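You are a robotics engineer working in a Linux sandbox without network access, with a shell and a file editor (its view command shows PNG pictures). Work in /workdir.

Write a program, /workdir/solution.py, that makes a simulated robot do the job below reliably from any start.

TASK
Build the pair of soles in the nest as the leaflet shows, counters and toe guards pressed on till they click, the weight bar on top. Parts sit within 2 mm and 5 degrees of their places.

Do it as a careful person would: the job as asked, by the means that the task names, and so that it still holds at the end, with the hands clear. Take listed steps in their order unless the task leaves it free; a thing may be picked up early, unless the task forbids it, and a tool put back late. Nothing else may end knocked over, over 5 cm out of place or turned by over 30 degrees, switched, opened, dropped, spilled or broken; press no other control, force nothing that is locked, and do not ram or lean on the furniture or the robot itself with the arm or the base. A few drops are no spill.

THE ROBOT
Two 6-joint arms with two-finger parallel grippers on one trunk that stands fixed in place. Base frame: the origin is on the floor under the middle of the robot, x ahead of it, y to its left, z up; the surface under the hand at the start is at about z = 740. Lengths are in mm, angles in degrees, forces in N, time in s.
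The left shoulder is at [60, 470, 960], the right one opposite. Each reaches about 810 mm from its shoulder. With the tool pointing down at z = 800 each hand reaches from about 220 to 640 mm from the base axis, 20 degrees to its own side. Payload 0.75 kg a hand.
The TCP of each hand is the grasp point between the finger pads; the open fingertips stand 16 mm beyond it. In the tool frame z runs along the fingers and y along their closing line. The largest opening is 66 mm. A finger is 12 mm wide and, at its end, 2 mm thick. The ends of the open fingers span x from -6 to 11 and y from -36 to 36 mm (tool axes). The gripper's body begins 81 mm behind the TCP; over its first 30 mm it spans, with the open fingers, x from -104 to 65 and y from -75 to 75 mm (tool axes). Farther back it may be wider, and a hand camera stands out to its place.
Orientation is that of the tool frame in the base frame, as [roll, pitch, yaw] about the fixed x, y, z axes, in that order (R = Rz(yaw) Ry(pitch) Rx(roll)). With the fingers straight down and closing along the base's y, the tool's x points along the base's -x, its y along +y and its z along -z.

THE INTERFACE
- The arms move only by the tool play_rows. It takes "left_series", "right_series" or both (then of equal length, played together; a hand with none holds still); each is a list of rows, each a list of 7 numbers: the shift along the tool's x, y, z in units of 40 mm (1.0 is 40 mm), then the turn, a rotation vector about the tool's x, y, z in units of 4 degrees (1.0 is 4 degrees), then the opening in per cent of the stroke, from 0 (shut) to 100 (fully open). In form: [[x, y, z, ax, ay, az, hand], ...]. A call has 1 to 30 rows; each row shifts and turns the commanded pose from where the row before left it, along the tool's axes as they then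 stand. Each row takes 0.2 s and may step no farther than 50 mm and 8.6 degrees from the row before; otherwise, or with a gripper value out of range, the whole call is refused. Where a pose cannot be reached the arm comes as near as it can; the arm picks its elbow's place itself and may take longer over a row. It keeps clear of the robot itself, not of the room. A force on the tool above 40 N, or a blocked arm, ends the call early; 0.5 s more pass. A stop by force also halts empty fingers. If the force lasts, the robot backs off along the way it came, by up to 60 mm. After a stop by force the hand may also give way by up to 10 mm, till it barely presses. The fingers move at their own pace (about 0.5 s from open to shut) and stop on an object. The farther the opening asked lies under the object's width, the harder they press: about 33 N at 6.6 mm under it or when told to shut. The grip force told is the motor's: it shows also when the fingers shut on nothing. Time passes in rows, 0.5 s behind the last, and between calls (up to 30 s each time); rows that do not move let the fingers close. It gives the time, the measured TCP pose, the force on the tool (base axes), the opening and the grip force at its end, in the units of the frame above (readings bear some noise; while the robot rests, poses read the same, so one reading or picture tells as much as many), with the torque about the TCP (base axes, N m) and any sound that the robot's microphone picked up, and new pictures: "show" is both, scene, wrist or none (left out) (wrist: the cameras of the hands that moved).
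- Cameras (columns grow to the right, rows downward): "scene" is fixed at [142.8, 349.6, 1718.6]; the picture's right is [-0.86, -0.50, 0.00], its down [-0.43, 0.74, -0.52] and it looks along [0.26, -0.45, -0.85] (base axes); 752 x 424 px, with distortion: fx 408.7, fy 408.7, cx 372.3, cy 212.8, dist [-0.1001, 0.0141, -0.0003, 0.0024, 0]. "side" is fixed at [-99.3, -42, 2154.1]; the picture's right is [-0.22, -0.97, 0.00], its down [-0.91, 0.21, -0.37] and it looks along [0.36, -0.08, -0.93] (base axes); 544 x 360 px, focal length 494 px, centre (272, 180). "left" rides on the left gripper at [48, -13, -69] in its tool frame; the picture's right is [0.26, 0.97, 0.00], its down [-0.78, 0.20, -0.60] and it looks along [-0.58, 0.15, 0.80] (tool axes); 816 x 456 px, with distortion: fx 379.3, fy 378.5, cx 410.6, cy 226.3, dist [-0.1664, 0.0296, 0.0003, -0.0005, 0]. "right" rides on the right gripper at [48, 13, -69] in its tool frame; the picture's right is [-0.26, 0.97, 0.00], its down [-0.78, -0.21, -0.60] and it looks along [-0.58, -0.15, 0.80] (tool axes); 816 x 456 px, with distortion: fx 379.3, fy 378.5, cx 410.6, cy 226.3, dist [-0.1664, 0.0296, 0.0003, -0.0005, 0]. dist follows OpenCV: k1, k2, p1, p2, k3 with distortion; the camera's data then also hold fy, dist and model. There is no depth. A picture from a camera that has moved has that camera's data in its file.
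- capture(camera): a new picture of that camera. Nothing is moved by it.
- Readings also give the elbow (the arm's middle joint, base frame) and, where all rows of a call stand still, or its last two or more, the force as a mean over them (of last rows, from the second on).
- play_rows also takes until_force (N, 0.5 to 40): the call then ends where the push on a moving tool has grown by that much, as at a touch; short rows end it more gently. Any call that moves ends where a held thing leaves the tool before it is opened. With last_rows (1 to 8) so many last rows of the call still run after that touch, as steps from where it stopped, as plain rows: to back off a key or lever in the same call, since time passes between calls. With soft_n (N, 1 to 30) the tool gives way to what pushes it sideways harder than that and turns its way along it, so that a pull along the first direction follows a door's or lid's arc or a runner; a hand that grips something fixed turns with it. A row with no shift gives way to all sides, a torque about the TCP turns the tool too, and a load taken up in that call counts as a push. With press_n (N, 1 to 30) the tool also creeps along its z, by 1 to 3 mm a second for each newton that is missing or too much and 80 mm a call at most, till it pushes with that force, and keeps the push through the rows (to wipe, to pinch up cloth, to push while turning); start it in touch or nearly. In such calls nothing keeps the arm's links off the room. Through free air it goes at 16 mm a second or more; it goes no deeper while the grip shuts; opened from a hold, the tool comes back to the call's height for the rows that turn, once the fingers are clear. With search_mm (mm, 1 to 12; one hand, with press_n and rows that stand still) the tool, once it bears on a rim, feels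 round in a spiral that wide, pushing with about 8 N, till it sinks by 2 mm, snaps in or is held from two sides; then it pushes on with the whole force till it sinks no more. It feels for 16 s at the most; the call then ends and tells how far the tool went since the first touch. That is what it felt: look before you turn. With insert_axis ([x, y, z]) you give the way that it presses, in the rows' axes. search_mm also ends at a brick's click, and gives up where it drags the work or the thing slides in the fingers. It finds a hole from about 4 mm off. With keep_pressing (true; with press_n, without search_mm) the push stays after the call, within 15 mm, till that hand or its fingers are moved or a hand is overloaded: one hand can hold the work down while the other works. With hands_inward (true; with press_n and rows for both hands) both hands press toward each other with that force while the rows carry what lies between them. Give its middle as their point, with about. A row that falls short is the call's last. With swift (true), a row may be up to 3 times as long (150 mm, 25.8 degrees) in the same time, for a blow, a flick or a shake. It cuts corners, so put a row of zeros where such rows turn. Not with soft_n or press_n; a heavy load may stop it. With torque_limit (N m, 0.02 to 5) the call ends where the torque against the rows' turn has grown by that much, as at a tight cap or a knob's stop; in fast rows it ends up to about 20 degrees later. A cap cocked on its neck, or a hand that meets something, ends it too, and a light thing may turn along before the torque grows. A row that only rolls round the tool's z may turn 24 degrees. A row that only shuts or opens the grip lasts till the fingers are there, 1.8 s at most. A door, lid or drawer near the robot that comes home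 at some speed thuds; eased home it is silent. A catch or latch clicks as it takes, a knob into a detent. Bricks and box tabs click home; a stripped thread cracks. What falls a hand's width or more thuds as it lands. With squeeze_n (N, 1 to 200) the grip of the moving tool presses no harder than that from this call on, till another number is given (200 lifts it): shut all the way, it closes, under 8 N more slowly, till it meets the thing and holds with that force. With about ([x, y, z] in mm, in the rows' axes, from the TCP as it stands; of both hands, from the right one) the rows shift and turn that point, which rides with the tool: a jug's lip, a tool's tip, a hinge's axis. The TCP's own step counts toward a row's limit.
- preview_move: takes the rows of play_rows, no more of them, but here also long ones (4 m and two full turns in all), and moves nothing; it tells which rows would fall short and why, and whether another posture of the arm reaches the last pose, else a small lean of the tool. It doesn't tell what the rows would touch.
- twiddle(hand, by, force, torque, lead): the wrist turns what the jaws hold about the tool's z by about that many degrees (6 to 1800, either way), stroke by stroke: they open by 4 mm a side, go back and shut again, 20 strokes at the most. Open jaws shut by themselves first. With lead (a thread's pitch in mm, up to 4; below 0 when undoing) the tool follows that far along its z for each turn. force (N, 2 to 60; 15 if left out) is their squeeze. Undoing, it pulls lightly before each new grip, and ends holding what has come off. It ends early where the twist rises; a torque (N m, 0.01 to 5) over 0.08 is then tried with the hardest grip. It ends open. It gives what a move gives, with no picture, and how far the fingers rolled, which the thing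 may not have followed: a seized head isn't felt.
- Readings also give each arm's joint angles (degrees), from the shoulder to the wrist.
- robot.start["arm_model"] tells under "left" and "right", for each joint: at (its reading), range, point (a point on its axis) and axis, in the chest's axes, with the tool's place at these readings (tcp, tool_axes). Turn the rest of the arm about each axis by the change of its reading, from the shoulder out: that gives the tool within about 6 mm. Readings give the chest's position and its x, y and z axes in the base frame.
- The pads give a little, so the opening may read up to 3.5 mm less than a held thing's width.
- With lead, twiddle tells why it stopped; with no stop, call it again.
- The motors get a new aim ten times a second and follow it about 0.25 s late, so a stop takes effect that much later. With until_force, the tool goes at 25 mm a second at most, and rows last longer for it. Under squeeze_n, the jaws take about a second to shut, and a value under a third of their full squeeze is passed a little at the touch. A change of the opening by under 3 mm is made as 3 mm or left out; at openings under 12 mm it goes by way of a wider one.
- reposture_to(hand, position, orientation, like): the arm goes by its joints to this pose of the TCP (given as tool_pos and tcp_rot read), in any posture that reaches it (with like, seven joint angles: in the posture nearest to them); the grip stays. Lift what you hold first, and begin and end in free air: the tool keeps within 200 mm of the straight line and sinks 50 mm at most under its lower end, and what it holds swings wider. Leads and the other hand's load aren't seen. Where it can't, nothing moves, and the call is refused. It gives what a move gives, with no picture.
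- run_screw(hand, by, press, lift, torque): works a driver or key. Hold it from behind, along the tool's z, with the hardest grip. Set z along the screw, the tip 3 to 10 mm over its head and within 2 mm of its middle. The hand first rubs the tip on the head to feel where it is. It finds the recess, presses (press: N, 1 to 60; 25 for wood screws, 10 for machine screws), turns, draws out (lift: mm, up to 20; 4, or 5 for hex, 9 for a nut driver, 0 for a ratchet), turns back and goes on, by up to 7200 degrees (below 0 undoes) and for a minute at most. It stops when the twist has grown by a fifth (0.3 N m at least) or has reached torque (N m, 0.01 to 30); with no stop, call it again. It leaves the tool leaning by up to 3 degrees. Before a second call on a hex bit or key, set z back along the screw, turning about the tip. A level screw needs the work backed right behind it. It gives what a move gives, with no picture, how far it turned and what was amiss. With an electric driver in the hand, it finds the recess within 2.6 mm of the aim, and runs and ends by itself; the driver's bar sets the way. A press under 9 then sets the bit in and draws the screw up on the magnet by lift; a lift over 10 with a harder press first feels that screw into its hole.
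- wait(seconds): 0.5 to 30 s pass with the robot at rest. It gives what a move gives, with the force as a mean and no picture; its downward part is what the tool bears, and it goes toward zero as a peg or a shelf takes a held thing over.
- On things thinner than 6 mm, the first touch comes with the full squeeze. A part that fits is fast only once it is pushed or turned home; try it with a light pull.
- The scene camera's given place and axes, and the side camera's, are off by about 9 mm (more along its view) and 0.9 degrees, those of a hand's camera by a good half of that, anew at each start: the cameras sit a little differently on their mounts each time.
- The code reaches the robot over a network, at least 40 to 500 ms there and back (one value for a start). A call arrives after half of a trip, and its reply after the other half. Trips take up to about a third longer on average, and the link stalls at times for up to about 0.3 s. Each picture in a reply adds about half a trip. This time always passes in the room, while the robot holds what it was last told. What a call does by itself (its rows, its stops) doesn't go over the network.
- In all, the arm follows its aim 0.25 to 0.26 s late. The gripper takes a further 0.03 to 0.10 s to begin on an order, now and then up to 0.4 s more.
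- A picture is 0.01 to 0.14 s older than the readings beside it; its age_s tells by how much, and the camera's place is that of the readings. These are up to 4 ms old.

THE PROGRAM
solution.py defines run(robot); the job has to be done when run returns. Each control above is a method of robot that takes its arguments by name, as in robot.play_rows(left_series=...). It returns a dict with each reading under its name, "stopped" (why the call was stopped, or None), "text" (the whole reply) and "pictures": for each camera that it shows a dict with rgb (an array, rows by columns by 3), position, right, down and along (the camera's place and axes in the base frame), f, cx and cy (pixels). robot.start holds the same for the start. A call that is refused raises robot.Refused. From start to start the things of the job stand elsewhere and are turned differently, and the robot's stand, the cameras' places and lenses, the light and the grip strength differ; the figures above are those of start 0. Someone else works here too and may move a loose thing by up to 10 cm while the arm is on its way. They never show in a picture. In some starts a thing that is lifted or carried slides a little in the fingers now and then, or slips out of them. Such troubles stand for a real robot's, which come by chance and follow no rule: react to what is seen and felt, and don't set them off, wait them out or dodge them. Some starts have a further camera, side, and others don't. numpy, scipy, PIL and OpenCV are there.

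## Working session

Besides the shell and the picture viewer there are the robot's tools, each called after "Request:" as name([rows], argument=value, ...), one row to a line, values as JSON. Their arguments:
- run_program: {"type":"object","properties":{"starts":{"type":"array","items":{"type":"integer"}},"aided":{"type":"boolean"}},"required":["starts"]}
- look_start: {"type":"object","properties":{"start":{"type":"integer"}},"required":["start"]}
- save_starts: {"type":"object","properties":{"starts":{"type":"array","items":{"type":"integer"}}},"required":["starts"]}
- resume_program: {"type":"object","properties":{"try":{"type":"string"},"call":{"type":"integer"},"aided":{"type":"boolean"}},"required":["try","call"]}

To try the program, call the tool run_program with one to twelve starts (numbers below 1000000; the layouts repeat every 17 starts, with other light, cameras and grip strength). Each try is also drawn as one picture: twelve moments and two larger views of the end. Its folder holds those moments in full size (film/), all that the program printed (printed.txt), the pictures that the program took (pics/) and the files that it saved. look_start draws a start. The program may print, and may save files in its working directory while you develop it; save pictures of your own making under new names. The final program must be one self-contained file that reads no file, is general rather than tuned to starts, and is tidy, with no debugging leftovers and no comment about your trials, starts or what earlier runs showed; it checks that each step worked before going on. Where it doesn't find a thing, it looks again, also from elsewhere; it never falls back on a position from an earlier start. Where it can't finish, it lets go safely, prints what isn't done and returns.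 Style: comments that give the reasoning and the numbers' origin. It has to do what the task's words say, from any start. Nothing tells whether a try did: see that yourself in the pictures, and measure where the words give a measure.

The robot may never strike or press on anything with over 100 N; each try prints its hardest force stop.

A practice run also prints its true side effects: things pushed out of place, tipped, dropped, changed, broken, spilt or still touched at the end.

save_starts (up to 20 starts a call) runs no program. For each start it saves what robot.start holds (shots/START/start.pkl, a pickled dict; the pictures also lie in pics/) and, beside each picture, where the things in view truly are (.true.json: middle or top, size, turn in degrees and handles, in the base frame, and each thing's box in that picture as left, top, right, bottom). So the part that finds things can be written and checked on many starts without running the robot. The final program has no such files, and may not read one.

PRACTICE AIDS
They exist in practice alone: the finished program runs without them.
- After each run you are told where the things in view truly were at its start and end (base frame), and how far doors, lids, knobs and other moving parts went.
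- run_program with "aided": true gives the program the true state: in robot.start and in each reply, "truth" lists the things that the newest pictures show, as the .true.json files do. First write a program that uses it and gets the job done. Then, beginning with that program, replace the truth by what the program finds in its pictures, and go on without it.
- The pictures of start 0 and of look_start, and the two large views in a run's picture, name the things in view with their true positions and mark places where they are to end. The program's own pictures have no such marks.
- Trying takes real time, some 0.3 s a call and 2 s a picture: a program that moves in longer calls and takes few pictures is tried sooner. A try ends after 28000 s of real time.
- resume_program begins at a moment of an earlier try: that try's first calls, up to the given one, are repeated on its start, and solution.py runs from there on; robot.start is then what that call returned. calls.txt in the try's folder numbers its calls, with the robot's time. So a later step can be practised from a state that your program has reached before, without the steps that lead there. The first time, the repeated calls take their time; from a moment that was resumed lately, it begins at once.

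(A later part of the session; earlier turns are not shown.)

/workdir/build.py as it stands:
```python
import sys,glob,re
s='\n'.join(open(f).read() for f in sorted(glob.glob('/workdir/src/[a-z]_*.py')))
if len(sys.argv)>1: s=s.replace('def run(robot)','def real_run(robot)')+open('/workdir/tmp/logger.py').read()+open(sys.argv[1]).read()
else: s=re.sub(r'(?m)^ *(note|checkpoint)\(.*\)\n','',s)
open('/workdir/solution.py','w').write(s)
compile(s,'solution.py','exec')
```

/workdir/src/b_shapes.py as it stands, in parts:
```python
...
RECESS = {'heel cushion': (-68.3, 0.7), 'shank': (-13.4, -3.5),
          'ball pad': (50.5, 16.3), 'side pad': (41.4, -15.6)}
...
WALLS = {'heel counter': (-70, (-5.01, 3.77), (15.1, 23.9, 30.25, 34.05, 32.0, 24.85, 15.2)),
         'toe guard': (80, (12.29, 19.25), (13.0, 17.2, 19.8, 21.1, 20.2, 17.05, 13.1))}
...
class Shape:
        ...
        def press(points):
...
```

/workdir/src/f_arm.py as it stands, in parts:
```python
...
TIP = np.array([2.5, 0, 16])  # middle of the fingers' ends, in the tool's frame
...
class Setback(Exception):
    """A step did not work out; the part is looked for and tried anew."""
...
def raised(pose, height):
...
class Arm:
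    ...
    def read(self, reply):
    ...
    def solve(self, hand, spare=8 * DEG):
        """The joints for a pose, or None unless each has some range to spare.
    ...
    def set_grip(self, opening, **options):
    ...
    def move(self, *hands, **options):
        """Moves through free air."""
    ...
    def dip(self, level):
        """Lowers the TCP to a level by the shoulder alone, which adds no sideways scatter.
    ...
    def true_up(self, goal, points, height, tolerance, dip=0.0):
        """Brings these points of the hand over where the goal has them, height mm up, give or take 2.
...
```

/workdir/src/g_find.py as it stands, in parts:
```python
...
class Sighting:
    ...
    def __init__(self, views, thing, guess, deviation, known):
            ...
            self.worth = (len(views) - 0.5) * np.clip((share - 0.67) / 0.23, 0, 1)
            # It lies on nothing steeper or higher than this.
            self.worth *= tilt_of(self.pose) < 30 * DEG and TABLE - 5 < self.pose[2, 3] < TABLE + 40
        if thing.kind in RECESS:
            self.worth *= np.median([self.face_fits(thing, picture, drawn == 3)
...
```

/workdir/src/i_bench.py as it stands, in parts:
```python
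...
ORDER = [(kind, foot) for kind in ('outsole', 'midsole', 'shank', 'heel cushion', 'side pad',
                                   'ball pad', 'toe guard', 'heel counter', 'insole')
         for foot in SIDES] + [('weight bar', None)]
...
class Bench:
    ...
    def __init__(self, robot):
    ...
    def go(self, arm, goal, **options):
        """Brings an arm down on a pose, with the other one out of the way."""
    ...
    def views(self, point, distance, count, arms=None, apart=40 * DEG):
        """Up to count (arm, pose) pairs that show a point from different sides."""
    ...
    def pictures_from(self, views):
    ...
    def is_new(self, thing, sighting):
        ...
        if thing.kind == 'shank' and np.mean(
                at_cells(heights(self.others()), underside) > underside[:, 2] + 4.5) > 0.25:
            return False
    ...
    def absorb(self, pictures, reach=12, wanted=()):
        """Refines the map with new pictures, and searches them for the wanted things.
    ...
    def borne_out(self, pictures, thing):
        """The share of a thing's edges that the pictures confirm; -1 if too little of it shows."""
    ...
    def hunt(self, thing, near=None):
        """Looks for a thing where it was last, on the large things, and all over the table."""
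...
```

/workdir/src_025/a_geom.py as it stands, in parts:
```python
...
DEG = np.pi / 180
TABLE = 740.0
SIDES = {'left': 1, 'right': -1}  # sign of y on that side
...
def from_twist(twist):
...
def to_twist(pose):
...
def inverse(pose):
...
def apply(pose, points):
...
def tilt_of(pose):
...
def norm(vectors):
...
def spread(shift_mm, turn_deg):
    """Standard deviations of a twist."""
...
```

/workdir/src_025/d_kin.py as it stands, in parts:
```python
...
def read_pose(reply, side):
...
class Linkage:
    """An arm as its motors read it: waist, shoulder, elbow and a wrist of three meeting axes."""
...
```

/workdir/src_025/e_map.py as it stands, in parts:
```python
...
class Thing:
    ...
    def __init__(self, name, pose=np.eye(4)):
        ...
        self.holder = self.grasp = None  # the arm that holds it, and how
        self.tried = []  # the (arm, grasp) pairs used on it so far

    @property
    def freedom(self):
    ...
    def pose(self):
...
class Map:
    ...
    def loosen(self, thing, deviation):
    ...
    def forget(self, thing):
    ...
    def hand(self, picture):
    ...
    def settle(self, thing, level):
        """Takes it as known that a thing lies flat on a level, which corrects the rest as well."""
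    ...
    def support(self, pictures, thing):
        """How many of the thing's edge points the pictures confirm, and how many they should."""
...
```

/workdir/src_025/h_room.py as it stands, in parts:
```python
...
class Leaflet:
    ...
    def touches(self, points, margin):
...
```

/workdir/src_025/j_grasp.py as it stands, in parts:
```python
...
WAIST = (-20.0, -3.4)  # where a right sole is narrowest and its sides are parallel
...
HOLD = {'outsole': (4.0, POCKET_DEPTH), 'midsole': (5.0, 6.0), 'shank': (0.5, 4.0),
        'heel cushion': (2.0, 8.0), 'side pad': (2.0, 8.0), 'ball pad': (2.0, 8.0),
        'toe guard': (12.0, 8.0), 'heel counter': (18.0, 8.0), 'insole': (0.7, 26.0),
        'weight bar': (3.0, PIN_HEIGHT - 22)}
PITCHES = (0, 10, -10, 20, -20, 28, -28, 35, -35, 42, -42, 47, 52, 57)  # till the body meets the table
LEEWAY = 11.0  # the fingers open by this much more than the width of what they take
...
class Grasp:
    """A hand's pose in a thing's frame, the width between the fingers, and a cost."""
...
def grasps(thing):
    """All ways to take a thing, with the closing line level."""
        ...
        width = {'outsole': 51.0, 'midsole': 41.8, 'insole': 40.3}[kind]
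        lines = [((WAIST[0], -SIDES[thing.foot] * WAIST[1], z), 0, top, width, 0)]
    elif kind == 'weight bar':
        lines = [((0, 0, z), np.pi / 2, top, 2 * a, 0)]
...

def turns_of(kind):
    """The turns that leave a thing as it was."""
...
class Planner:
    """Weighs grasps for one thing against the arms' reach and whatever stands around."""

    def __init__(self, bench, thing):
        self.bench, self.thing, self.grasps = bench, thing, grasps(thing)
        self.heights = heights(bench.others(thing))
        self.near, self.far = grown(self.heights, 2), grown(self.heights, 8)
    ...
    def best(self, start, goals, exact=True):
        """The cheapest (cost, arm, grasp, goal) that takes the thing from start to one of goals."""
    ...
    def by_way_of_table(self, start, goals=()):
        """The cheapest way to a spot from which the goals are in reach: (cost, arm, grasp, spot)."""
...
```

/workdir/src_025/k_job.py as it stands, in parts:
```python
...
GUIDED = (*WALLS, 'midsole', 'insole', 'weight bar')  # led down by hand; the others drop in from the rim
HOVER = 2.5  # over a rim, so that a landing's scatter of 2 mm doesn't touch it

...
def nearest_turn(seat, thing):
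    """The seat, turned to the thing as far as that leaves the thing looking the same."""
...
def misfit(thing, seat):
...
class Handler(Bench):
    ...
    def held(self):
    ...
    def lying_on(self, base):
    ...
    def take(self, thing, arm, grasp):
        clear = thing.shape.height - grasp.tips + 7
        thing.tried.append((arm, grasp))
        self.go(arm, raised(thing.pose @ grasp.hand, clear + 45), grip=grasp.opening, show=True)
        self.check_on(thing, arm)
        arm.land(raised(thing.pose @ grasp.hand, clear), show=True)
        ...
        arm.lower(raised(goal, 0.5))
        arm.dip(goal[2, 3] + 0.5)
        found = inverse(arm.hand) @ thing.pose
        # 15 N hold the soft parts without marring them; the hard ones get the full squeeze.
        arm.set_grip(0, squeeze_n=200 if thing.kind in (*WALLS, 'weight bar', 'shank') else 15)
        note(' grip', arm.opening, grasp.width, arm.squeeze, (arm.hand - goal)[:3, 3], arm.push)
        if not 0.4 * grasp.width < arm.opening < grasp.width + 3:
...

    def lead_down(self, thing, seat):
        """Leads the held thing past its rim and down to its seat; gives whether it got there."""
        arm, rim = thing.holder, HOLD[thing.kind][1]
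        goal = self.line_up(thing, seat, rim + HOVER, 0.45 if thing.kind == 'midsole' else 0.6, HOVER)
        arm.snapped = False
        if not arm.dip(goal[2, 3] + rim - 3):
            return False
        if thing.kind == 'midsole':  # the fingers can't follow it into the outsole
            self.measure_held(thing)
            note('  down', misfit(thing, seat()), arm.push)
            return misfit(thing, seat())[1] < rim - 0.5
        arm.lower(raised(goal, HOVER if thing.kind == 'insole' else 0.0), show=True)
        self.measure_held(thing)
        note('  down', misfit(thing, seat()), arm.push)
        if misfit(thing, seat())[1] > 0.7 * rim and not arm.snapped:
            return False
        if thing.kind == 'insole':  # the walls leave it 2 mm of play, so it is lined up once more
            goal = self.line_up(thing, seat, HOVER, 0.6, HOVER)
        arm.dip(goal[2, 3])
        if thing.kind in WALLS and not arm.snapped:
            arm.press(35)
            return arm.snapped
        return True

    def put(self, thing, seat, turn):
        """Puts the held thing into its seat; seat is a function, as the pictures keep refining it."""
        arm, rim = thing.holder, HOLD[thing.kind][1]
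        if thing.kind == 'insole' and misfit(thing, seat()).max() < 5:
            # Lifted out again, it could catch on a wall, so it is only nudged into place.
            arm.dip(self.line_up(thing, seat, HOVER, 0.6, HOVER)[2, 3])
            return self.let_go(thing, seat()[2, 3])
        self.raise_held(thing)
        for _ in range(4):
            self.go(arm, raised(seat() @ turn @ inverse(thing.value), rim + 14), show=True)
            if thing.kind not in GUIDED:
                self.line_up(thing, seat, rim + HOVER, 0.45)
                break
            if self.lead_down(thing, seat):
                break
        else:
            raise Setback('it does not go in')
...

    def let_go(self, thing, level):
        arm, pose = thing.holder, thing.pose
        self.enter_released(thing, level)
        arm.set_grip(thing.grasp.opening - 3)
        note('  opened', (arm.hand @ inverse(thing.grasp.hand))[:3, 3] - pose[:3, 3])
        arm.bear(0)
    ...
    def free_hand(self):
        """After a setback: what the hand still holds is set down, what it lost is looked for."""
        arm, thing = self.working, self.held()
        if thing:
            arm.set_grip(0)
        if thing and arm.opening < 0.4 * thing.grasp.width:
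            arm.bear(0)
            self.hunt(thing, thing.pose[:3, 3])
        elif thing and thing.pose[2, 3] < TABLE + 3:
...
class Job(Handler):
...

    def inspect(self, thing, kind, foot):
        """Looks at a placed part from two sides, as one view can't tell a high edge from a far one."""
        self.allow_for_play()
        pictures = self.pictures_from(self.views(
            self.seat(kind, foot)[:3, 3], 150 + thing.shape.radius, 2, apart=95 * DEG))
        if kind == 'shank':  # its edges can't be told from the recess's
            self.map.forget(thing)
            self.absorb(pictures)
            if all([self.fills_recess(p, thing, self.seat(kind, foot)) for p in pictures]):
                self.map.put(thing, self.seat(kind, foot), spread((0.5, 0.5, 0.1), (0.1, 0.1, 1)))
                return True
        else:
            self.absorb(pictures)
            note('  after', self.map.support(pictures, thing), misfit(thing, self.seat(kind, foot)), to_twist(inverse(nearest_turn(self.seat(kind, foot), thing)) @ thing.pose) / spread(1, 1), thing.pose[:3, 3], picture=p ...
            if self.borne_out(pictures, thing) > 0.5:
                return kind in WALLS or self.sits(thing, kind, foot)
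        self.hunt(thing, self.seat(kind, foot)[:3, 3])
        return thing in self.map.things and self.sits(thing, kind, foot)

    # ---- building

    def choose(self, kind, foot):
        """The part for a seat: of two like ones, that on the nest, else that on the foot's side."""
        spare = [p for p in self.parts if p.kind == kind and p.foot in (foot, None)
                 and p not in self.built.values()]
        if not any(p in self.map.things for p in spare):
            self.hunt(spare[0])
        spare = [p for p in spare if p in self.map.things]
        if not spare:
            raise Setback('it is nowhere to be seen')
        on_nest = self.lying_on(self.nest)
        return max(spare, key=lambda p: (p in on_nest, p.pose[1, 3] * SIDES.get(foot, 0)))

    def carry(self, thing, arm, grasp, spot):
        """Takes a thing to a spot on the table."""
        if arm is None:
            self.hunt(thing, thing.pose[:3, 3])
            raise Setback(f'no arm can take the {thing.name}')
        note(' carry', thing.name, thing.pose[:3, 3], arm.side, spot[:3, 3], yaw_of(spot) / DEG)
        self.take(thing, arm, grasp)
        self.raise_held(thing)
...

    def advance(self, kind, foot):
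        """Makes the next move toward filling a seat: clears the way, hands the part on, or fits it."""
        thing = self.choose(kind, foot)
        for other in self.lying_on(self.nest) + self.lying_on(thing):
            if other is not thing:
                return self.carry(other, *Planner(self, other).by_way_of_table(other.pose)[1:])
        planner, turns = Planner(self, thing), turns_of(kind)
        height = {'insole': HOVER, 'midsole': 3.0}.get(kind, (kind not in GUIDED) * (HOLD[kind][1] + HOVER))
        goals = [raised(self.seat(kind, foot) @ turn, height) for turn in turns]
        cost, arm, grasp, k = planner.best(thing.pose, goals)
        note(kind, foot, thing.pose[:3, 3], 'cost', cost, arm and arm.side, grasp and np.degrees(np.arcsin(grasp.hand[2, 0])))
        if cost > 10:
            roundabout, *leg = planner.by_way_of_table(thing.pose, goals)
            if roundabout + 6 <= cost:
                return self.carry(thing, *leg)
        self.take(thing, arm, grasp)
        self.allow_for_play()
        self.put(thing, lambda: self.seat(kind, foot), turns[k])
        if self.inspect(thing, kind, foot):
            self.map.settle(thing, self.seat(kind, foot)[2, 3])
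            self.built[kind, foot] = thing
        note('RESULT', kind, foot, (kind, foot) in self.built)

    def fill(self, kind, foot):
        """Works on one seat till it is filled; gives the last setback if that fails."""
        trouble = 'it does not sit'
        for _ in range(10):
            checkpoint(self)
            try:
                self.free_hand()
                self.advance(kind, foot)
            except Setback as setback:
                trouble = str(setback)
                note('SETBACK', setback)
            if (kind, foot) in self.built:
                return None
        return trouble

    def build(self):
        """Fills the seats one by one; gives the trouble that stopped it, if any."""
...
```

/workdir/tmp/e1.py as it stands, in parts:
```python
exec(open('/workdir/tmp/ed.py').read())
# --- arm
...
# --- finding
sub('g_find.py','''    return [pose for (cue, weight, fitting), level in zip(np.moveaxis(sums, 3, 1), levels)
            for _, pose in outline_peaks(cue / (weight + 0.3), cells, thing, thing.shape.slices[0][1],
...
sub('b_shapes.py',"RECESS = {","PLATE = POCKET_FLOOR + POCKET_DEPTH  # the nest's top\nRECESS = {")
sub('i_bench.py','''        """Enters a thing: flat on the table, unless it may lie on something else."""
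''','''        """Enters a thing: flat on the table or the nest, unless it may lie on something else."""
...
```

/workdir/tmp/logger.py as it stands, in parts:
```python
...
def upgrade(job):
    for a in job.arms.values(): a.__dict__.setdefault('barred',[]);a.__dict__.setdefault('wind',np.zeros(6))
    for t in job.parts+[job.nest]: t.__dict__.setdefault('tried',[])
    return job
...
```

```bash
cd /workdir && cat > tmp/e2.py <<'E'
exec(open('/workdir/tmp/ed.py').read())
sub('i_bench.py',"underside[:, 2] + 4.5) > 0.25:","underside[:, 2] + 4) > 0.15:")
sub('g_find.py','''            # It lies on nothing steeper or higher than this.
            self.worth *= tilt_of(self.pose) < 30 * DEG and TABLE - 5 < self.pose[2, 3] < TABLE + 40
''','''            # It lies on nothing steeper, lengthwise and across, or higher than this.
            self.worth *= (abs(self.pose[2, :2]) < (0.5, 0.3)).all() and -5 < self.pose[2, 3] - TABLE < 40
''')
sub('e_map.py',"""        self.tried = []  # the (arm, grasp) pairs used on it so far
""","""        self.tried = []  # the (arm, grasp) pairs used on it so far
        self.clicked = self.tamped = False  # since it was last taken
""")
# --- grasps
sub('j_grasp.py','''        lines = [((WAIST[0], -SIDES[thing.foot] * WAIST[1], z), 0, top, width, 0)]
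''','''        x, y = WAIST[0], -SIDES[thing.foot] * WAIST[1]
        lines = [((x, y, z), 0, top, width, 0)]
        # Next to the robot's base the hand has no room to open wide, but can pinch one side.
        for thick, tips in {'outsole': [(3.9, 5.5)], 'midsole': [(13.2, 11)]}.get(kind, ()):
            lines += [((x, y + side * (width - thick) / 2, tips), 0, top, thick, 12, LEEWAY, True)
                      for side in (-1, 1)]
''')
sub('j_grasp.py','''def turns_of(kind):''','''def touches(thing):
    """All ways to set the shut fingertips on a thing's top, near its highest end."""
    rim = thing.shape.outline * (0.94 if thing.foot else 0.6) + [0, 0, thing.shape.height]
    point = rim[apply(thing.pose, rim)[:, 2].argmax()]
    return [Grasp(point, heading * DEG, pitch * DEG, point[2] + 0.1, 0, 0, 0)
            for heading in range(0, 360, 30) for pitch in PITCHES]


def turns_of(kind):''')
sub('j_grasp.py','''    def __init__(self, bench, thing):
        self.bench, self.thing, self.grasps = bench, thing, grasps(thing)
''','''    def __init__(self, bench, thing, ways=grasps):
        self.bench, self.thing, self.grasps = bench, thing, ways(thing)
''')
# --- job
sub('k_job.py',"""        thing.tried.append((arm, grasp))
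""","""        thing.tried.append((arm, grasp))
        thing.tamped = arm.snapped = False
""")
sub('k_job.py',"""        arm.dip(goal[2, 3] + 0.5)
        found = inverse(arm.hand) @ thing.pose
        # 15 N hold the soft parts without marring them; the hard ones get the full squeeze.
        arm.set_grip(0, squeeze_n=200 if thing.kind in (*WALLS, 'weight bar', 'shank') else 15)
""","""        # Nipped at its upper edge the thin shank would squirt away, so the tips go down to its bed.
        arm.dip(goal[2, 3] + (-1.2 if thing.kind == 'shank' else 0.5))
        found = inverse(arm.hand) @ thing.pose
        # 15 N hold the light parts without marring them; those that bear a load get the full squeeze.
        arm.set_grip(0, squeeze_n=200 if thing.kind in (*WALLS, 'weight bar') else 15)
""")
s=open('/workdir/src/k_job.py').read();a=s.index('    def lead_down(');b=s.index('    def let_go(')
s=s[:a]+'''    def lead_down(self, thing, seat):
        """Leads the held thing past its rim and down to its seat; gives whether it got there."""
        arm, rim = thing.holder, HOLD[thing.kind][1]
        if thing.kind == 'midsole':
            # Its play is least 1.5 mm below the rim, and the fingers can't follow it much deeper.
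            arm.dip(self.line_up(thing, seat, rim + HOVER, 0.45, HOVER + 1.5)[2, 3] + rim - 3.5)
            self.measure_held(thing)
            note('  down', misfit(thing, seat()), arm.push, to_twist(inverse(seat()) @ thing.pose) / spread(1, 1))
            return misfit(thing, seat())[1] < rim - 1
        goal = self.line_up(thing, seat, rim + HOVER, 0.6, HOVER)
        if not arm.dip(goal[2, 3] + rim - 3):
            return False
        arm.lower(raised(goal, HOVER if thing.kind == 'insole' else 0.0), show=True)
        self.measure_held(thing)
        note('  down', misfit(thing, seat()), arm.push, to_twist(inverse(nearest_turn(seat(), thing)) @ thing.pose) / spread(1, 1))
        if misfit(thing, seat())[1] > 0.7 * rim and not arm.snapped:
            return False
        if thing.kind == 'insole':  # the walls leave it 2 mm of play, so it is lined up once more
            goal = self.line_up(thing, seat, HOVER, 0.6, HOVER)
        arm.dip(goal[2, 3])
        if thing.kind in WALLS and not arm.snapped:
            arm.press(PRESSES)
        return arm.snapped or thing.kind not in WALLS

    def put(self, thing, seat, turn):
        """Puts the held thing into its seat; seat is a function, as the pictures keep refining it."""
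        arm, rim = thing.holder, HOLD[thing.kind][1]
        if thing.kind == 'insole' and misfit(thing, seat()).max() < 5:
            # Lifted out again, it could catch on a wall, so it is only nudged into place.
            arm.dip(self.line_up(thing, seat, HOVER, 0.6, HOVER)[2, 3])
            return self.let_go(thing, seat()[2, 3])
        self.raise_held(thing)
        for _ in range(4):
            self.go(arm, raised(seat() @ turn @ inverse(thing.value), rim + 14), show=True)
            if thing.kind not in GUIDED:
                self.line_up(thing, seat, rim + HOVER, 0.45)
                break
            if self.lead_down(thing, seat):
                break
        else:
            raise Setback('it does not go in')
        note('  let go', misfit(thing, seat()), to_twist(inverse(nearest_turn(seat(), thing)) @ thing.pose) / spread(1, 1))
        self.let_go(thing, seat()[2, 3])

    def tamp(self, thing, seat):
        """Pushes a thing that has stuck on its way in down to its seat, with the shut fingertips."""
        thing.tamped = True
        _, arm, touch, _ = Planner(self, thing, touches).best(thing.pose, [thing.pose])
        if arm is None:
            return
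        goal = thing.pose @ touch.hand
        self.go(arm, raised(goal, 4), grip=0, squeeze_n=15)
        arm.true_up(goal, TIP[None], 4, 1.5, 6)
        note('  tamp', thing.name, arm.side, misfit(thing, seat), goal[:3, 3])
        arm.dip((nearest_turn(seat, thing) @ touch.hand)[2, 3])
        self.map.loosen(thing, spread((1, 1, 3), (6, 6, 1) if thing.foot is None else 1.5))
        arm.move(raised(arm.hand, 25))

'''+s[b:]
open('/workdir/src/k_job.py','w').write(s)
sub('k_job.py',"""        arm, pose = thing.holder, thing.pose
        self.enter_released(thing, level)
""","""        arm, pose = thing.holder, thing.pose
        thing.clicked = arm.snapped and thing.kind in WALLS
        self.enter_released(thing, level)
""")
sub('k_job.py',"""        arm, thing = self.working, self.held()
        if thing:
            arm.set_grip(0)
""","""        arm, thing = self.working, self.held()
        if thing and thing.kind in WALLS and arm.snapped:  # lifting it now would lift the whole sole
            return self.let_go(thing, thing.pose[2, 3])
        if thing:
            arm.set_grip(0)
""")
sub('k_job.py',"HOVER = 2.5 ","PRESSES = [(0, 0, force) for force in (12, 17, 22, 27, 32)]\nHOVER = 2.5 ")
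s=open('/workdir/src/k_job.py').read();a=s.index('    def inspect(');b=s.index('    def carry(')
s=s[:a]+'''    def inspect(self, thing, kind, foot):
        """Looks at a placed part from two sides, as one view can't tell a high edge from a far one."""
        self.allow_for_play()
        pictures = self.pictures_from(self.views(
            self.seat(kind, foot)[:3, 3], 150 + thing.shape.radius, 2, apart=95 * DEG))
        if kind == 'shank':  # its edges can't be told from the recess's
            self.map.forget(thing)
        self.absorb(pictures)
        note('  after', self.map.support(pictures, thing), misfit(thing, self.seat(kind, foot)), to_twist(inverse(nearest_turn(self.seat(kind, foot), thing)) @ thing.pose) / spread(1, 1), thing.pose[:3, 3], picture=pictures[-1])
        seat = self.seat(kind, foot)
        if kind == 'shank' and all([self.fills_recess(picture, thing, seat) for picture in pictures]):
            self.map.put(thing, seat, spread((0.5, 0.5, 0.1), (0.1, 0.1, 1)))
            return True
        if self.borne_out(pictures, thing) < 0.5:
            self.hunt(thing, seat[:3, 3])
        return thing in self.map.things and (thing.clicked if kind in WALLS else self.sits(thing, kind, foot))

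    def spares(self, kind, foot):
        """The parts for a seat that are not built in."""
        return [part for part in self.parts if part.kind == kind and part.foot in (foot, None)
                and part not in self.built.values()]

    def filled(self, kind, foot):
        """Whether a seat is filled; a part that lies there is inspected, and counted if it sits."""
        for thing in self.spares(kind, foot):
            if (thing in self.map.things and thing.tried
                    and norm((thing.pose - self.seat(kind, foot))[:2, 3]) < 12):
                if self.inspect(thing, kind, foot):
                    self.map.settle(thing, self.seat(kind, foot)[2, 3])
                    self.built[kind, foot] = thing
                note('RESULT', kind, foot, (kind, foot) in self.built)
        return (kind, foot) in self.built

    # ---- building

    def choose(self, kind, foot):
        """The part for a seat: of two like ones, that on the nest, else that on the foot's side."""
        spares = self.spares(kind, foot)
        if not any(part in self.map.things for part in spares):
            self.hunt(spares[0])
        spares = [part for part in spares if part in self.map.things]
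        if not spares:
            raise Setback('it is nowhere to be seen')
        on_nest = self.lying_on(self.nest)
        return max(spares, key=lambda part: (part in on_nest, part.pose[1, 3] * SIDES.get(foot, 0)))

'''+s[b:]
a=s.index('    def advance(');b=s.index('    def build(')
s=s[:a]+'''    def advance(self, kind, foot):
        """Makes the next move toward filling a seat: clears the way, hands the part on, or fits it."""
        thing = self.choose(kind, foot)
        for other in self.lying_on(self.nest) + self.lying_on(thing):
            if other is not thing:
                return self.carry(other, *Planner(self, other).by_way_of_table(other.pose)[1:])
        planner, turns = Planner(self, thing), turns_of(kind)
        height = {'insole': HOVER, 'midsole': 3.0}.get(kind, (kind not in GUIDED) * (HOLD[kind][1] + HOVER))
        goals = [raised(self.seat(kind, foot) @ turn, height) for turn in turns]
        cost, arm, grasp, k = planner.best(thing.pose, goals)
        note(kind, foot, thing.pose[:3, 3], 'cost', cost, arm and arm.side, grasp and np.degrees(np.arcsin(grasp.hand[2, 0])))
        aside, above = misfit(thing, self.seat(kind, foot))
        stuck = kind in (*RECESS, 'midsole') and aside < 4 and above < HOLD[kind][1] + 0.5
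        if stuck and (arm is None or not thing.tamped):
            return self.tamp(thing, self.seat(kind, foot))
        if cost > 10:
            roundabout, *leg = planner.by_way_of_table(thing.pose, goals)
            if roundabout + 6 <= cost:
                return self.carry(thing, *leg)
        self.take(thing, arm, grasp)
        self.allow_for_play()
        self.put(thing, lambda: self.seat(kind, foot), turns[k])

    def fill(self, kind, foot):
        """Works on one seat till it is filled; gives the last setback if that fails."""
        trouble = 'it does not sit'
        for _ in range(14):
            checkpoint(self)
            try:
                self.free_hand()
                if self.filled(kind, foot):
                    return None
                self.advance(kind, foot)
            except Setback as setback:
                trouble = str(setback)
                note('SETBACK', setback)
        return trouble

'''+s[b:]
open('/workdir/src/k_job.py','w').write(s)
E
python tmp/e2.py && sed -i "s/    for t in job.parts+\[job.nest\]: t.__dict__.setdefault('tried',\[\])/    for t in job.parts+[job.nest]: t.__dict__.setdefault('tried',[]);t.__dict__.setdefault('clicked',False);t.__dict__.setdefault('tamped',False)\n    for a in job.arms.values(): a.force=np.array(a.reply.get(a.side+'_force',[0,0,0]));a.torque=np.array(a.reply.get(a.side+'_wrist_torque',[0,0,0]))/" tmp/logger.py && python build.py tmp/x3.py && ls runs/025_start19/ck runs/025_start26/ck runs/025_start21/ck runs/025_start20/ck | tr '\n' ' '; head -3 runs/025_start19/calls.txt
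```

```text
runs/025_start19/ck: 0034_121.2.pkl 0051_193.7.pkl 0069_233.1.pkl 0092_280.6.pkl 0114_323.5.pkl 0139_370.5.pkl 0158_405.5.pkl 0185_465.1.pkl 0210_510.4.pkl 0227_555.6.pkl 0255_607.3.pkl 0271_645.2.pkl 0285_678.9.pkl 0291_702.6.pkl 0301_732.8.pkl 0321_778.0.pkl 0339_815.7.pkl 0348_839.1.pkl 0384_905.8.pkl 0410_961.3.pkl 0428_1006.0.pkl 0463_1075.5.pkl 0531_1188.4.pkl 0561_1253.6.pkl 0589_1306.8.pkl  runs/025_start20/ck: 0034_117.7.pkl 0067_210.6.pkl 0078_242.9.pkl 0096_278.5.pkl 0166_407.3.pkl 0173_422.6.pkl 0197_471.0.pkl 0230_540.8.pkl 0252_584.9.pkl 0270_630.8.pkl 0288_667.9.pkl 0309_713.8.pkl 0330_758.1.pkl 0351_807.4.pkl 0367_842.0.pkl 0389_882.5.pkl 0445_994.0.pkl 0458_1039.4.pkl 0479_1075.4.pkl 0490_1101.5.pkl 0512_1147.9.pkl 0514_1153.0.pkl 0625_1534.3.pkl 0677_1712.9.pkl  runs/025_start21/ck: 0034_124.4.pkl 0050_187.4.pkl 0061_221.5.pkl 0081_264.7.pkl 0114_328.4.pkl 0140_382.0.pkl 0159_422.9.pkl 0177_463.7.pkl 0195_504.5.pkl 0204_524.4.pkl 0210_546.1.pkl 0213_562.2.pkl 0216_577.5.pkl 0219_592.8.pkl 0228_613.7.pkl 0232_630.2.pkl 0235_645.5.pkl  runs/025_start26/ck: 0034_120.5.pkl 0061_204.5.pkl 0078_241.3.pkl 0095_274.2.pkl 0126_333.3.pkl 0157_386.6.pkl 0179_426.1.pkl 0225_496.6.pkl 0255_552.4.pkl 0272_584.5.pkl 0293_643.9.pkl 0319_688.9.pkl 0333_725.2.pkl 0365_794.8.pkl 0386_838.7.pkl 0401_879.5.pkl 0418_915.9.pkl 0428_942.7.pkl 0454_995.6.pkl 0480_1046.4.pkl 0509_1095.5.pkl 0541_1153.7.pkl 0555_1189.1.pkl 0596_1263.5.pkl 0630_1321.6.pkl 0645_1352.5.pkl 0683_1421.8.pkl 0708_1471.1.pkl 1 3.8 s play_rows
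2 6.1 s play_rows
3 9.1 s play_rows
```

```bash
cd /workdir && cat > tmp/x4.py <<'E'
def main(robot):
    job=G['job']=restore(robot);st=int(os.getcwd().split('_start')[1].split('_')[0])
    todo=[s for s in ORDER if s not in job.built][:{20:2}.get(st,1)]
    for s in todo: print(s,job.fill(*s),file=sys.__stdout__)
E
python build.py tmp/x4.py
```

```text
(no output)
```

Request:
resume_program(try="025_start26", call=157)

```text
start 26: the program ran to its end; ended at 411 s after 10 calls; force stops 0; side effects: none; picture: runs/026_start26/film.png
truly, at the start (base frame, mm): left outsole middle [281.0, 50.0, 745.0], turned -85.0 degrees; left midsole middle [265.0, 168.0, 747.0], turned -93.0 degrees; heel cushion middle [696.0, 138.0, 744.0], turned 33.0 degrees; ball pad middle [451.0, 235.0, 744.0], turned 175.0 degrees; side pad middle [425.0, 179.0, 744.0], turned 112.0 degrees; shank middle [603.0, 209.0, 742.0], turned -172.0 degrees; left insole middle [283.0, 283.0, 752.0], turned -86.0 degrees; right outsole middle [287.0, -373.0, 745.0], turned -87.0 degrees; right midsole middle [353.0, -478.0, 747.0], turned -92.0 degrees; heel cushion middle [575.0, -489.0, 744.0], turned -135.0 degrees; ball pad middle [620.0, -567.0, 744.0], turned 122.0 degrees; side pad middle [427.0, -579.0, 744.0], turned 156.0 degrees; shank middle [425.0, -364.0, 742.0], turned -47.0 degrees; right insole middle [298.0, -575.0, 752.0], turned -88.0 degrees; weight bar middle [467.0, -176.0, 746.0], turned -92.0 degrees; left heel counter middle [476.0, 72.0, 757.0], turned -135.0 degrees
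truly, at the end (base frame, mm): left outsole middle [320.0, -105.0, 753.0], turned -90.0 degrees; left midsole middle [319.0, -106.0, 759.0], turned -90.0 degrees; heel cushion middle [696.0, 138.0, 744.0], turned 33.0 degrees; ball pad middle [451.0, 235.0, 744.0], turned 175.0 degrees; side pad middle [425.0, 179.0, 744.0], turned 112.0 degrees; shank middle [603.0, 209.0, 742.0], turned -172.0 degrees; left insole middle [283.0, 283.0, 752.0], turned -86.0 degrees; right outsole middle [320.0, -206.0, 753.0], turned -90.0 degrees; right midsole middle [320.0, -205.0, 759.0], turned -90.0 degrees; heel cushion middle [575.0, -489.0, 744.0], turned -135.0 degrees; ball pad middle [620.0, -567.0, 744.0], turned 122.0 degrees; side pad middle [427.0, -579.0, 744.0], turned 156.0 degrees; shank middle [425.0, -364.0, 742.0], turned -47.0 degrees; right insole middle [298.0, -575.0, 752.0], turned -88.0 degrees; weight bar middle [467.0, -176.0, 746.0], turned -92.0 degrees; left heel counter middle [476.0, 72.0, 757.0], turned -135.0 degrees
('midsole', 'right') None
```

Request:
resume_program(try="025_start21", call=195)

```text
start 21: the program ran to its end; ended at 535 s after 13 calls; force stops 0; side effects: none; picture: runs/027_start21/film.png
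truly, at the start (base frame, mm): left outsole middle [313.0, 212.0, 745.0], turned -87.0 degrees; left midsole middle [262.0, 309.0, 747.0], turned -93.0 degrees; heel cushion middle [523.0, 161.0, 744.0], turned -32.0 degrees; ball pad middle [390.0, 470.0, 744.0], turned -174.0 degrees; side pad middle [449.0, 483.0, 744.0], turned -106.0 degrees; shank middle [558.0, 457.0, 742.0], turned 179.0 degrees; left insole middle [268.0, 410.0, 752.0], turned -88.0 degrees; right outsole middle [308.0, -232.0, 745.0], turned -88.0 degrees; right midsole middle [293.0, -325.0, 747.0], turned -90.0 degrees; heel cushion middle [547.0, -144.0, 744.0], turned 165.0 degrees; ball pad middle [572.0, -330.0, 744.0], turned 64.0 degrees; side pad middle [561.0, -257.0, 744.0], turned -76.0 degrees; shank middle [305.0, -204.0, 750.0], turned -124.0 degrees; right insole middle [290.0, -426.0, 752.0], turned -92.0 degrees; weight bar middle [470.0, -5.0, 746.0], turned -90.0 degrees; left heel counter middle [486.0, 275.0, 757.0], turned 146.0 degrees
truly, at the end (base frame, mm): left outsole middle [320.0, 46.0, 753.0], turned -90.0 degrees; left midsole middle [320.0, 47.0, 759.0], turned -90.0 degrees; heel cushion middle [251.0, 47.0, 762.0], turned -31.0 degrees; ball pad middle [390.0, 470.0, 744.0], turned -174.0 degrees; side pad middle [449.0, 483.0, 744.0], turned -106.0 degrees; shank middle [307.0, 51.0, 764.0], turned 89.0 degrees; left insole middle [268.0, 410.0, 752.0], turned -88.0 degrees; right outsole middle [320.0, -55.0, 753.0], turned -89.0 degrees; right midsole middle [320.0, -56.0, 759.0], turned -89.0 degrees; heel cushion middle [547.0, -144.0, 744.0], turned 165.0 degrees; ball pad middle [572.0, -330.0, 744.0], turned 64.0 degrees; side pad middle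 [561.0, -257.0, 744.0], turned -76.0 degrees; shank middle [307.0, -59.0, 764.0], turned -89.0 degrees; right insole middle [290.0, -426.0, 752.0], turned -92.0 degrees; weight bar middle [470.0, -5.0, 746.0], turned -90.0 degrees; left heel counter middle [486.0, 275.0, 757.0], turned 146.0 degrees
('heel cushion', 'left') None
```

Request:
resume_program(try="025_start19", call=463)

```text
start 19: the program ran to its end; ended at 1128 s after 31 calls; force stops 1, the hardest at 40 N; side effects: none; picture: runs/028_start19/film.png
truly, at the start (base frame, mm): left outsole middle [368.0, 104.0, 745.0], turned -78.0 degrees; left midsole middle [359.0, 221.0, 747.0], turned -95.0 degrees; heel cushion middle [621.0, 342.0, 744.0], turned 2.0 degrees; ball pad middle [577.0, 89.0, 744.0], turned 71.0 degrees; side pad middle [662.0, 150.0, 744.0], turned 7.0 degrees; shank middle [317.0, 369.0, 742.0], turned 77.0 degrees; left insole middle [343.0, 313.0, 752.0], turned -90.0 degrees; right outsole middle [332.0, -317.0, 745.0], turned -99.0 degrees; right midsole middle [327.0, -429.0, 747.0], turned -91.0 degrees; heel cushion middle [609.0, -442.0, 744.0], turned -138.0 degrees; ball pad middle [475.0, -418.0, 744.0], turned -166.0 degrees; side pad middle [518.0, -414.0, 744.0], turned 105.0 degrees; shank middle [591.0, -236.0, 742.0], turned 99.0 degrees; right insole middle [338.0, -524.0, 752.0], turned -94.0 degrees; weight bar middle [515.0, -159.0, 746.0], turned -92.0 degrees; left heel counter middle [732.0, 164.0, 757.0], turned -174.0 degrees
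truly, at the end (base frame, mm): left outsole middle [370.0, -54.0, 753.0], turned -89.0 degrees; left midsole middle [369.0, -55.0, 759.0], turned -89.0 degrees; heel cushion middle [301.0, -56.0, 762.0], turned -27.0 degrees; ball pad middle [419.0, -70.0, 762.0], turned -86.0 degrees; side pad middle [410.0, -39.0, 762.0], turned 5.0 degrees; shank middle [355.0, -52.0, 764.0], turned 90.0 degrees; left insole middle [343.0, 313.0, 752.0], turned -90.0 degrees; right outsole middle [371.0, -156.0, 753.0], turned -90.0 degrees; right midsole middle [371.0, -156.0, 759.0], turned -90.0 degrees; heel cushion middle [303.0, -156.0, 762.0], turned -139.0 degrees; ball pad middle [422.0, -139.0, 762.0], turned -90.0 degrees; side pad middle [413.0, -171.0, 762.0], turned 108.0 degrees; shank middle [358.0, -159.0, 764.0], turned 91.0 degrees; right insole middle [338.0, -524.0, 752.0], turned -94.0 degrees; weight bar middle [515.0, -159.0, 746.0], turned -92.0 degrees; left heel counter middle [300.0, -55.0, 775.0], turned -91.0 degrees
('heel counter', 'right') None
```

```bash
cd /workdir; for r in 026 027 028; do echo == $r; bash tmp/s.sh ${r}_ 0 2000 all; done
```

```text
== 026
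 159 394 after (530, 530) [1.3 5.16] [-1.12 0.02 2.58 -0.36 1.53 0.23] [319.41 -207.18 754.53]
 159 394 RESULT midsole right False
 159 394 midsole right [319.41 -207.18 754.53] cost 0.0 right 0.0
 160 397 servo [0.71 3.03] 3.12 -0.45 0.0
 161 399 servo [-0.21 0.98] 1.01 -0.38 0.0
 161 399 tamp right midsole right [1.3 5.16] [233.02 -212.93 786.84]
 162 400 dip 4.15 4.7
 163 401 dip -0.37 5.2
 167 411 after (543, 543) [0.56 0.2] [-0.3 0.46 0.08 0.03 0.07 -0.01] [320.11 -206.58 752.03]
 167 411 RESULT midsole right True
cpu 1.041063149 sim 411.0
== 027
 197 512 after (80, 80) [1.52 5.8] [1.13 -0.44 2.89 -4.18 -10.42 -0.39] [248.75 46.49 760.82]
 197 512 RESULT heel cushion left False
 197 512 heel cushion left [248.75 46.49 760.82] cost 3.25 left -10.0
 198 517 servo [0.17 -2.11] 2.12 1.05 0.0
 199 519 servo [-0. -0.78] 0.78 1.34 0.0
 199 519 tamp heel cushion left [1.52 5.8] [255.25 45.55 786.57]
 200 520 dip 2.78 0.0
 201 521 dip 1.39 1.7
 202 522 dip 1.19 2.7
 203 524 dip 1.08 5.6
 204 525 dip 1.09 5.2
 208 535 after (80, 80) [0.23 -0.3] [-0.23 0.04 -0.36 -0.05 0.21 0.] [247.29 46.96 757.54]
 208 535 RESULT heel cushion left True
cpu 3.5673733710000004 sim 534.7
== 028
 463 1076 heel counter right [539.49 -336.76 739.92] cost 0.03 right 0.0
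 464 1080 view (75, 80) [-0. 0.01 -0.01 0.01 -0.01 -0.44] [539.49 -336.75 739.91]
 465 1082 view (59, 62) [-0.11 0.12 -0.03 0.01 -0.01 0.66] [539.4 -336.61 739.88]
 465 1082 servo [-1.23 -1.6] 2.13 1.52 0.01
 466 1084 servo [0.37 -1.5] 1.61 1.22 0.09
 468 1088 dip -0.33 0.8
 469 1089 grip 3.5 3.4 30.1 [-2.1 -1.4 0.17] 0.6
 471 1094 held (47, 47) [-0.6 -1.32 -0.12 0.93 -0.46 -3.] 3.5 [-0.08 0. -0.08 0. 0. 0.01]
 471 1094 servo [2.07 8.06] 10.15 11.86 1.5
 472 1097 servo [0.3 4.34] 4.51 0.26 0.6
 473 1098 servo [-1.17 -0.7] 1.47 0.06 0.95
 474 1100 servo [-0.27 0.54] 0.63 0.32 0.58
 475 1100 held (45, 47) [0.07 0.02 -0.2 -0.21 -0.08 -0.07] 3.5 [-0.14 -0.3 -0.09 -0.02 -0.01 0.03]
 475 1100 servo [-0.71 0.44] 0.92 0.14 0.51
 476 1101 servo [-0.93 0.2] 1.18 0.75 0.51
 477 1103 servo [-0.7 -0.25] 0.88 0.68 0.52
 478 1104 servo [-0.45 -0.52] 0.78 0.65 0.46
 479 1104 held (44, 47) [0.04 -0.05 -0.14 -0.18 -0.03 -0.36] 3.5 [-0.05 -0.14 0.05 -0.02 -0.01 0.04]
 479 1104 servo [-0.41 -0.53] 0.91 0.43 0.33
 480 1106 servo [1.21 1.23] 1.78 0.03 0.49
 481 1108 servo [0.11 -0.66] 0.68 0.07 0.15
 482 1108 held (45, 46) [0.01 -0.01 -0.11 -0.07 0.03 -0.15] 3.5 [0.04 -0.15 -0.13 -0.01 0.02 0.02]
 482 1108 servo [0.12 -0.48] 0.54 0.18 0.06
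 483 1110 dip 1.25 1.3
 484 1111 dip -0.63 0.5
 485 1112 held (47, 47) [-0.11 0.06 -0.17 -0.11 -0.13 0.19] 3.5 [-0.34 -0.17 -0.37 -0.1 0.07 0.17]
 485 1112 down [0.97 0.46] 2.7 [-0.25 0.78 0.28 -0.23 -0.26 0.23]
 486 1114 press (0, 0, 12) [1. 3. 9.6] [-0.28 0.01 0.] [270.46 -144.11 792.75] False
 487 1115 press (0, 0, 17) [1.6 -1.2 13.3] [-0.3 0.09 -0.08] [270.58 -143.62 792.54] False
 488 1116 press (0, 0, 22) [-2.3 6.8 20.1] [-0.11 0.06 -0.11] [270.68 -144.62 791.64] False
 489 1117 press (0, 0, 27) [11. -9.3 28.6] [-0.77 -0.27 0.21] [269.45 -142.49 791.42] False
 ## heard: snap
 ## stopped stopped in row 3 (right hand): the force on the tool passed its limit at 40 N (the readings are from after the stop); the commanded pose is now the measured o
 490 1118 SETBACK stopped in row 3 (right hand): the force on the tool passed its limit at 40 N (the readings are from after the stop); the commanded pose is now the meas
 491 1119 opened [0.47 -0.84 1.]
 494 1128 after (130, 168) [1.43 -0.09] [-0.35 0.44 -0.31 0.18 0.35 -1.63] [297.69 -156.31 757.6]
 494 1128 RESULT heel counter right True
cpu 3.0313282879999996 sim 1127.7
```

```bash
cd /workdir && cat > tmp/kfit.py <<'E'
exec(open('/workdir/tmp/ck.py').read())
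import re
def series(run):
    S,L=pickle.load(open(run+'/log.pkl','rb'));K={s:Linkage(S,s) for s in SIDES};off=0
    cmd={s:read_pose(S,s) for s in SIDES}
    if S['time_s']>0:
        ck=sorted(glob.glob(run+'/ck/*'))[0];B=load(ck);cmd={s:a.command for s,a in B.arms.items()};off=int(os.path.basename(ck)[:4])
    out={}
    for n,(name,kw,r) in enumerate(L,1+off):
        if name!='play_rows': continue
        s='left' if 'left_series' in kw else 'right'
        for row in kw[s+'_series']: cmd[s]=cmd[s]@from_twist(np.array(row[:6])*spread(40,4))
        P=read_pose(r,s)
        if r['stopped'] or 'out of reach' in r['text']: cmd[s]=P;continue
        q=K[s].solve(P);qc=K[s].solve(cmd[s]);back=inverse(P)
        tw=np.array([to_twist(back@K[s].pose(q+d)) for d in np.eye(6)/1e4])*1e4
        tau=-tw@np.r_[back[:3,:3]@r[s+'_force'],back[:3,:3]@np.array(r[s+'_wrist_torque'])*1000]
        out[n]=(s,(qc-q)/DEG,tau,q/DEG,r[s+'_force'])
    return out
if __name__=='__main__':
    o=series('/workdir/runs/028_start19')
    for n in range(483,490): print(n,*o[n][1:])
    X=[];Y=[]
    for run in sorted(glob.glob('/workdir/runs/025_start*')):
        o=series(run);ns=[int(l.split()[0]) for l in open(run+'/out.txt') if ' press ' in l]
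        x=np.array([o[n][1]-o[n-1][1] for n in ns if n in o and n-1 in o]);y=np.array([o[n][2]-o[n-1][2] for n in ns if n in o and n-1 in o])
        if len(x): print(run[-7:],len(x),(x*y).sum(0)/(x*x).sum(0)/DEG/1000,np.std(y-x*(x*y).sum(0)/(x*x).sum(0),0))
E
python tmp/kfit.py
```

```text
483 [-0.   -0.1   0.29  0.98 -0.3  -0.58] [  47.95  240.15 -737.61    4.85 -381.88   10.  ] [ 57.18  24.18 110.53   0.    45.28 -17.62] [-1.5, -2.6, 1.3]
484 [-0.08 -0.2   0.28  1.24 -0.27 -0.84] [ 206.45  -69.87 -471.05  -23.04 -310.81  -29.39] [ 57.26  24.46 110.54  -0.26  45.26 -17.36] [-0.3, -1.3, 0.5]
485 [-0.17 -0.13  0.38  1.19 -0.38 -0.9 ] [ 101.54 1324.88 1546.84   -0.85  368.15  -29.72] [ 57.25  24.71 111.1   -0.15  43.52 -17.54] [1.7, 2.3, 2.7]
486 [-0.2   0.58  0.51  0.98 -0.48 -0.74] [-307.24 4030.49 3065.02  -10.23  401.54    1.97] [ 57.15  24.72 111.21   0.12  43.16 -17.53] [1.0, 3.0, 9.6]
487 [ 0.14  1.11  0.65  1.16 -0.82 -1.29] [ 861.84 4887.53 2462.11  274.33 -281.08  -78.43] [ 57.22  24.75 111.2    0.01  43.   -16.99] [1.6, -1.2, 13.3]
488 [-1.01  1.92  0.93  0.18 -0.1  -0.85] [-2089.1   8491.08  5986.42  -822.67   848.45  -109.41] [ 57.22  24.75 111.46  -0.27  42.69 -16.98] [-2.3, 6.8, 20.1]
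489 [ 1.74  2.29  0.9   3.41 -0.87 -1.34] [ 5389.79 10400.43  4790.85  2497.53  -717.73   221.83] [ 57.25  24.81 111.4    0.55  42.44 -15.85] [11.0, -9.3, 28.6]
start19 25 [110.05 256.88 365.78  64.35 173.64  16.08] [ 371.46 1286.26 2159.65  190.11  574.42   76.21]
start20 10 [148.68 214.61 306.71  59.61 135.46   5.65] [ 404.22 2025.16 2444.32  256.11 1544.79   87.37]
start26 14 [ 57.85 263.9  421.78  47.27 111.12   4.62] [ 574.43  838.44 1240.38  249.05  687.31   85.15]
start27 6 [242.15 282.63 362.31  63.73 123.64  -0.9 ] [ 241.75  880.32 1052.51   90.18  436.26   67.62]
start29 18 [232.13 241.04 416.68  49.66 133.25   2.01] [ 508.26 1838.37 2512.16  240.97 1044.73   90.72]
```

```bash
cd /workdir && cat > tmp/kfit2.py <<'E'
exec(open('/workdir/tmp/kfit.py').read().split("if __name__")[0])
for what in (' press ',' dip ',' servo '):
    X=[];Y=[];Q=[]
    for run in sorted(glob.glob('/workdir/runs/025_start*'))+['/workdir/runs/028_start19']:
        o=series(run);ns=sorted({int(l.split()[0]) for l in open(run+'/out.txt') if what in l})
        for n in ns:
            if n in o and n-1 in o and o[n][0]==o[n-1][0] and abs(o[n][3]-o[n-1][3]).max()<3:
                X.append(o[n][1]-o[n-1][1]);Y.append(o[n][2]-o[n-1][2]);Q.append(o[n][3]-o[n-1][3])
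    X,Y,Q=map(np.array,(X,Y,Q));A=np.linalg.lstsq(X*DEG,Y,rcond=None)[0].T/1000
    print(what,len(X),'std x',X.std(0));print(A.round());print('res',(Y-X*DEG@A.T*1000).std(0),'tot',Y.std(0))
E
python tmp/kfit2.py
```

```text
 press  77 std x [0.37 0.31 0.23 0.56 0.33 0.33]
[[127.  12. -12.  18. -21.   4.]
 [ 22. 154. 139.  -7.  50. -75.]
 [  2.  25. 242.  -4. 148. -82.]
 [ 15.  -3.   5.  52.  -5.  24.]
 [ -1. -46. 126.   3. 111. -33.]
 [ -4.   2.  -3.   8.  -3.   6.]]
res [ 455.56 1376.67 1960.3   171.98  809.7    72.53] tot [1111.82 1899.86 2482.97  612.87 1097.15   98.4 ]
 dip  370 std x [0.05 0.2  0.16 0.22 0.18 0.26]
[[ 14.  -7. -17.   5. -23.   7.]
 [ 26. 130. 178.  50. 238.  26.]
 [112.   2. 266.  68. 439.  42.]
 [ 27.  -3.  -3.  14.   2.   8.]
 [ 28. -45. 102.  42. 226.  32.]
 [ -5.   2.   1.   2.   0.   5.]]
res [ 483.87 1058.5  1736.26  182.69  833.7    50.85] tot [ 488.62 1280.65 2020.22  185.87 1005.23   53.74]
 servo  1184 std x [0.08 0.23 0.21 0.26 0.24 0.35]
[[ 26. -10.  12. -10.  -1. -12.]
 [ 19. 118.  71. -13. 110. -20.]
 [ 21.   2. 113. -25. 248. -23.]
 [  9.  -1.   1.  10.   1.   1.]
 [ -6. -43.  28.  -2. 142.  -1.]
 [ -5.   0.  -0.   3.  -0.   4.]]
res [ 518.62 1112.19 1926.62  173.27 1051.09   55.6 ] tot [ 523.82 1251.28 2121.52  177.47 1199.66   57.56]
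```

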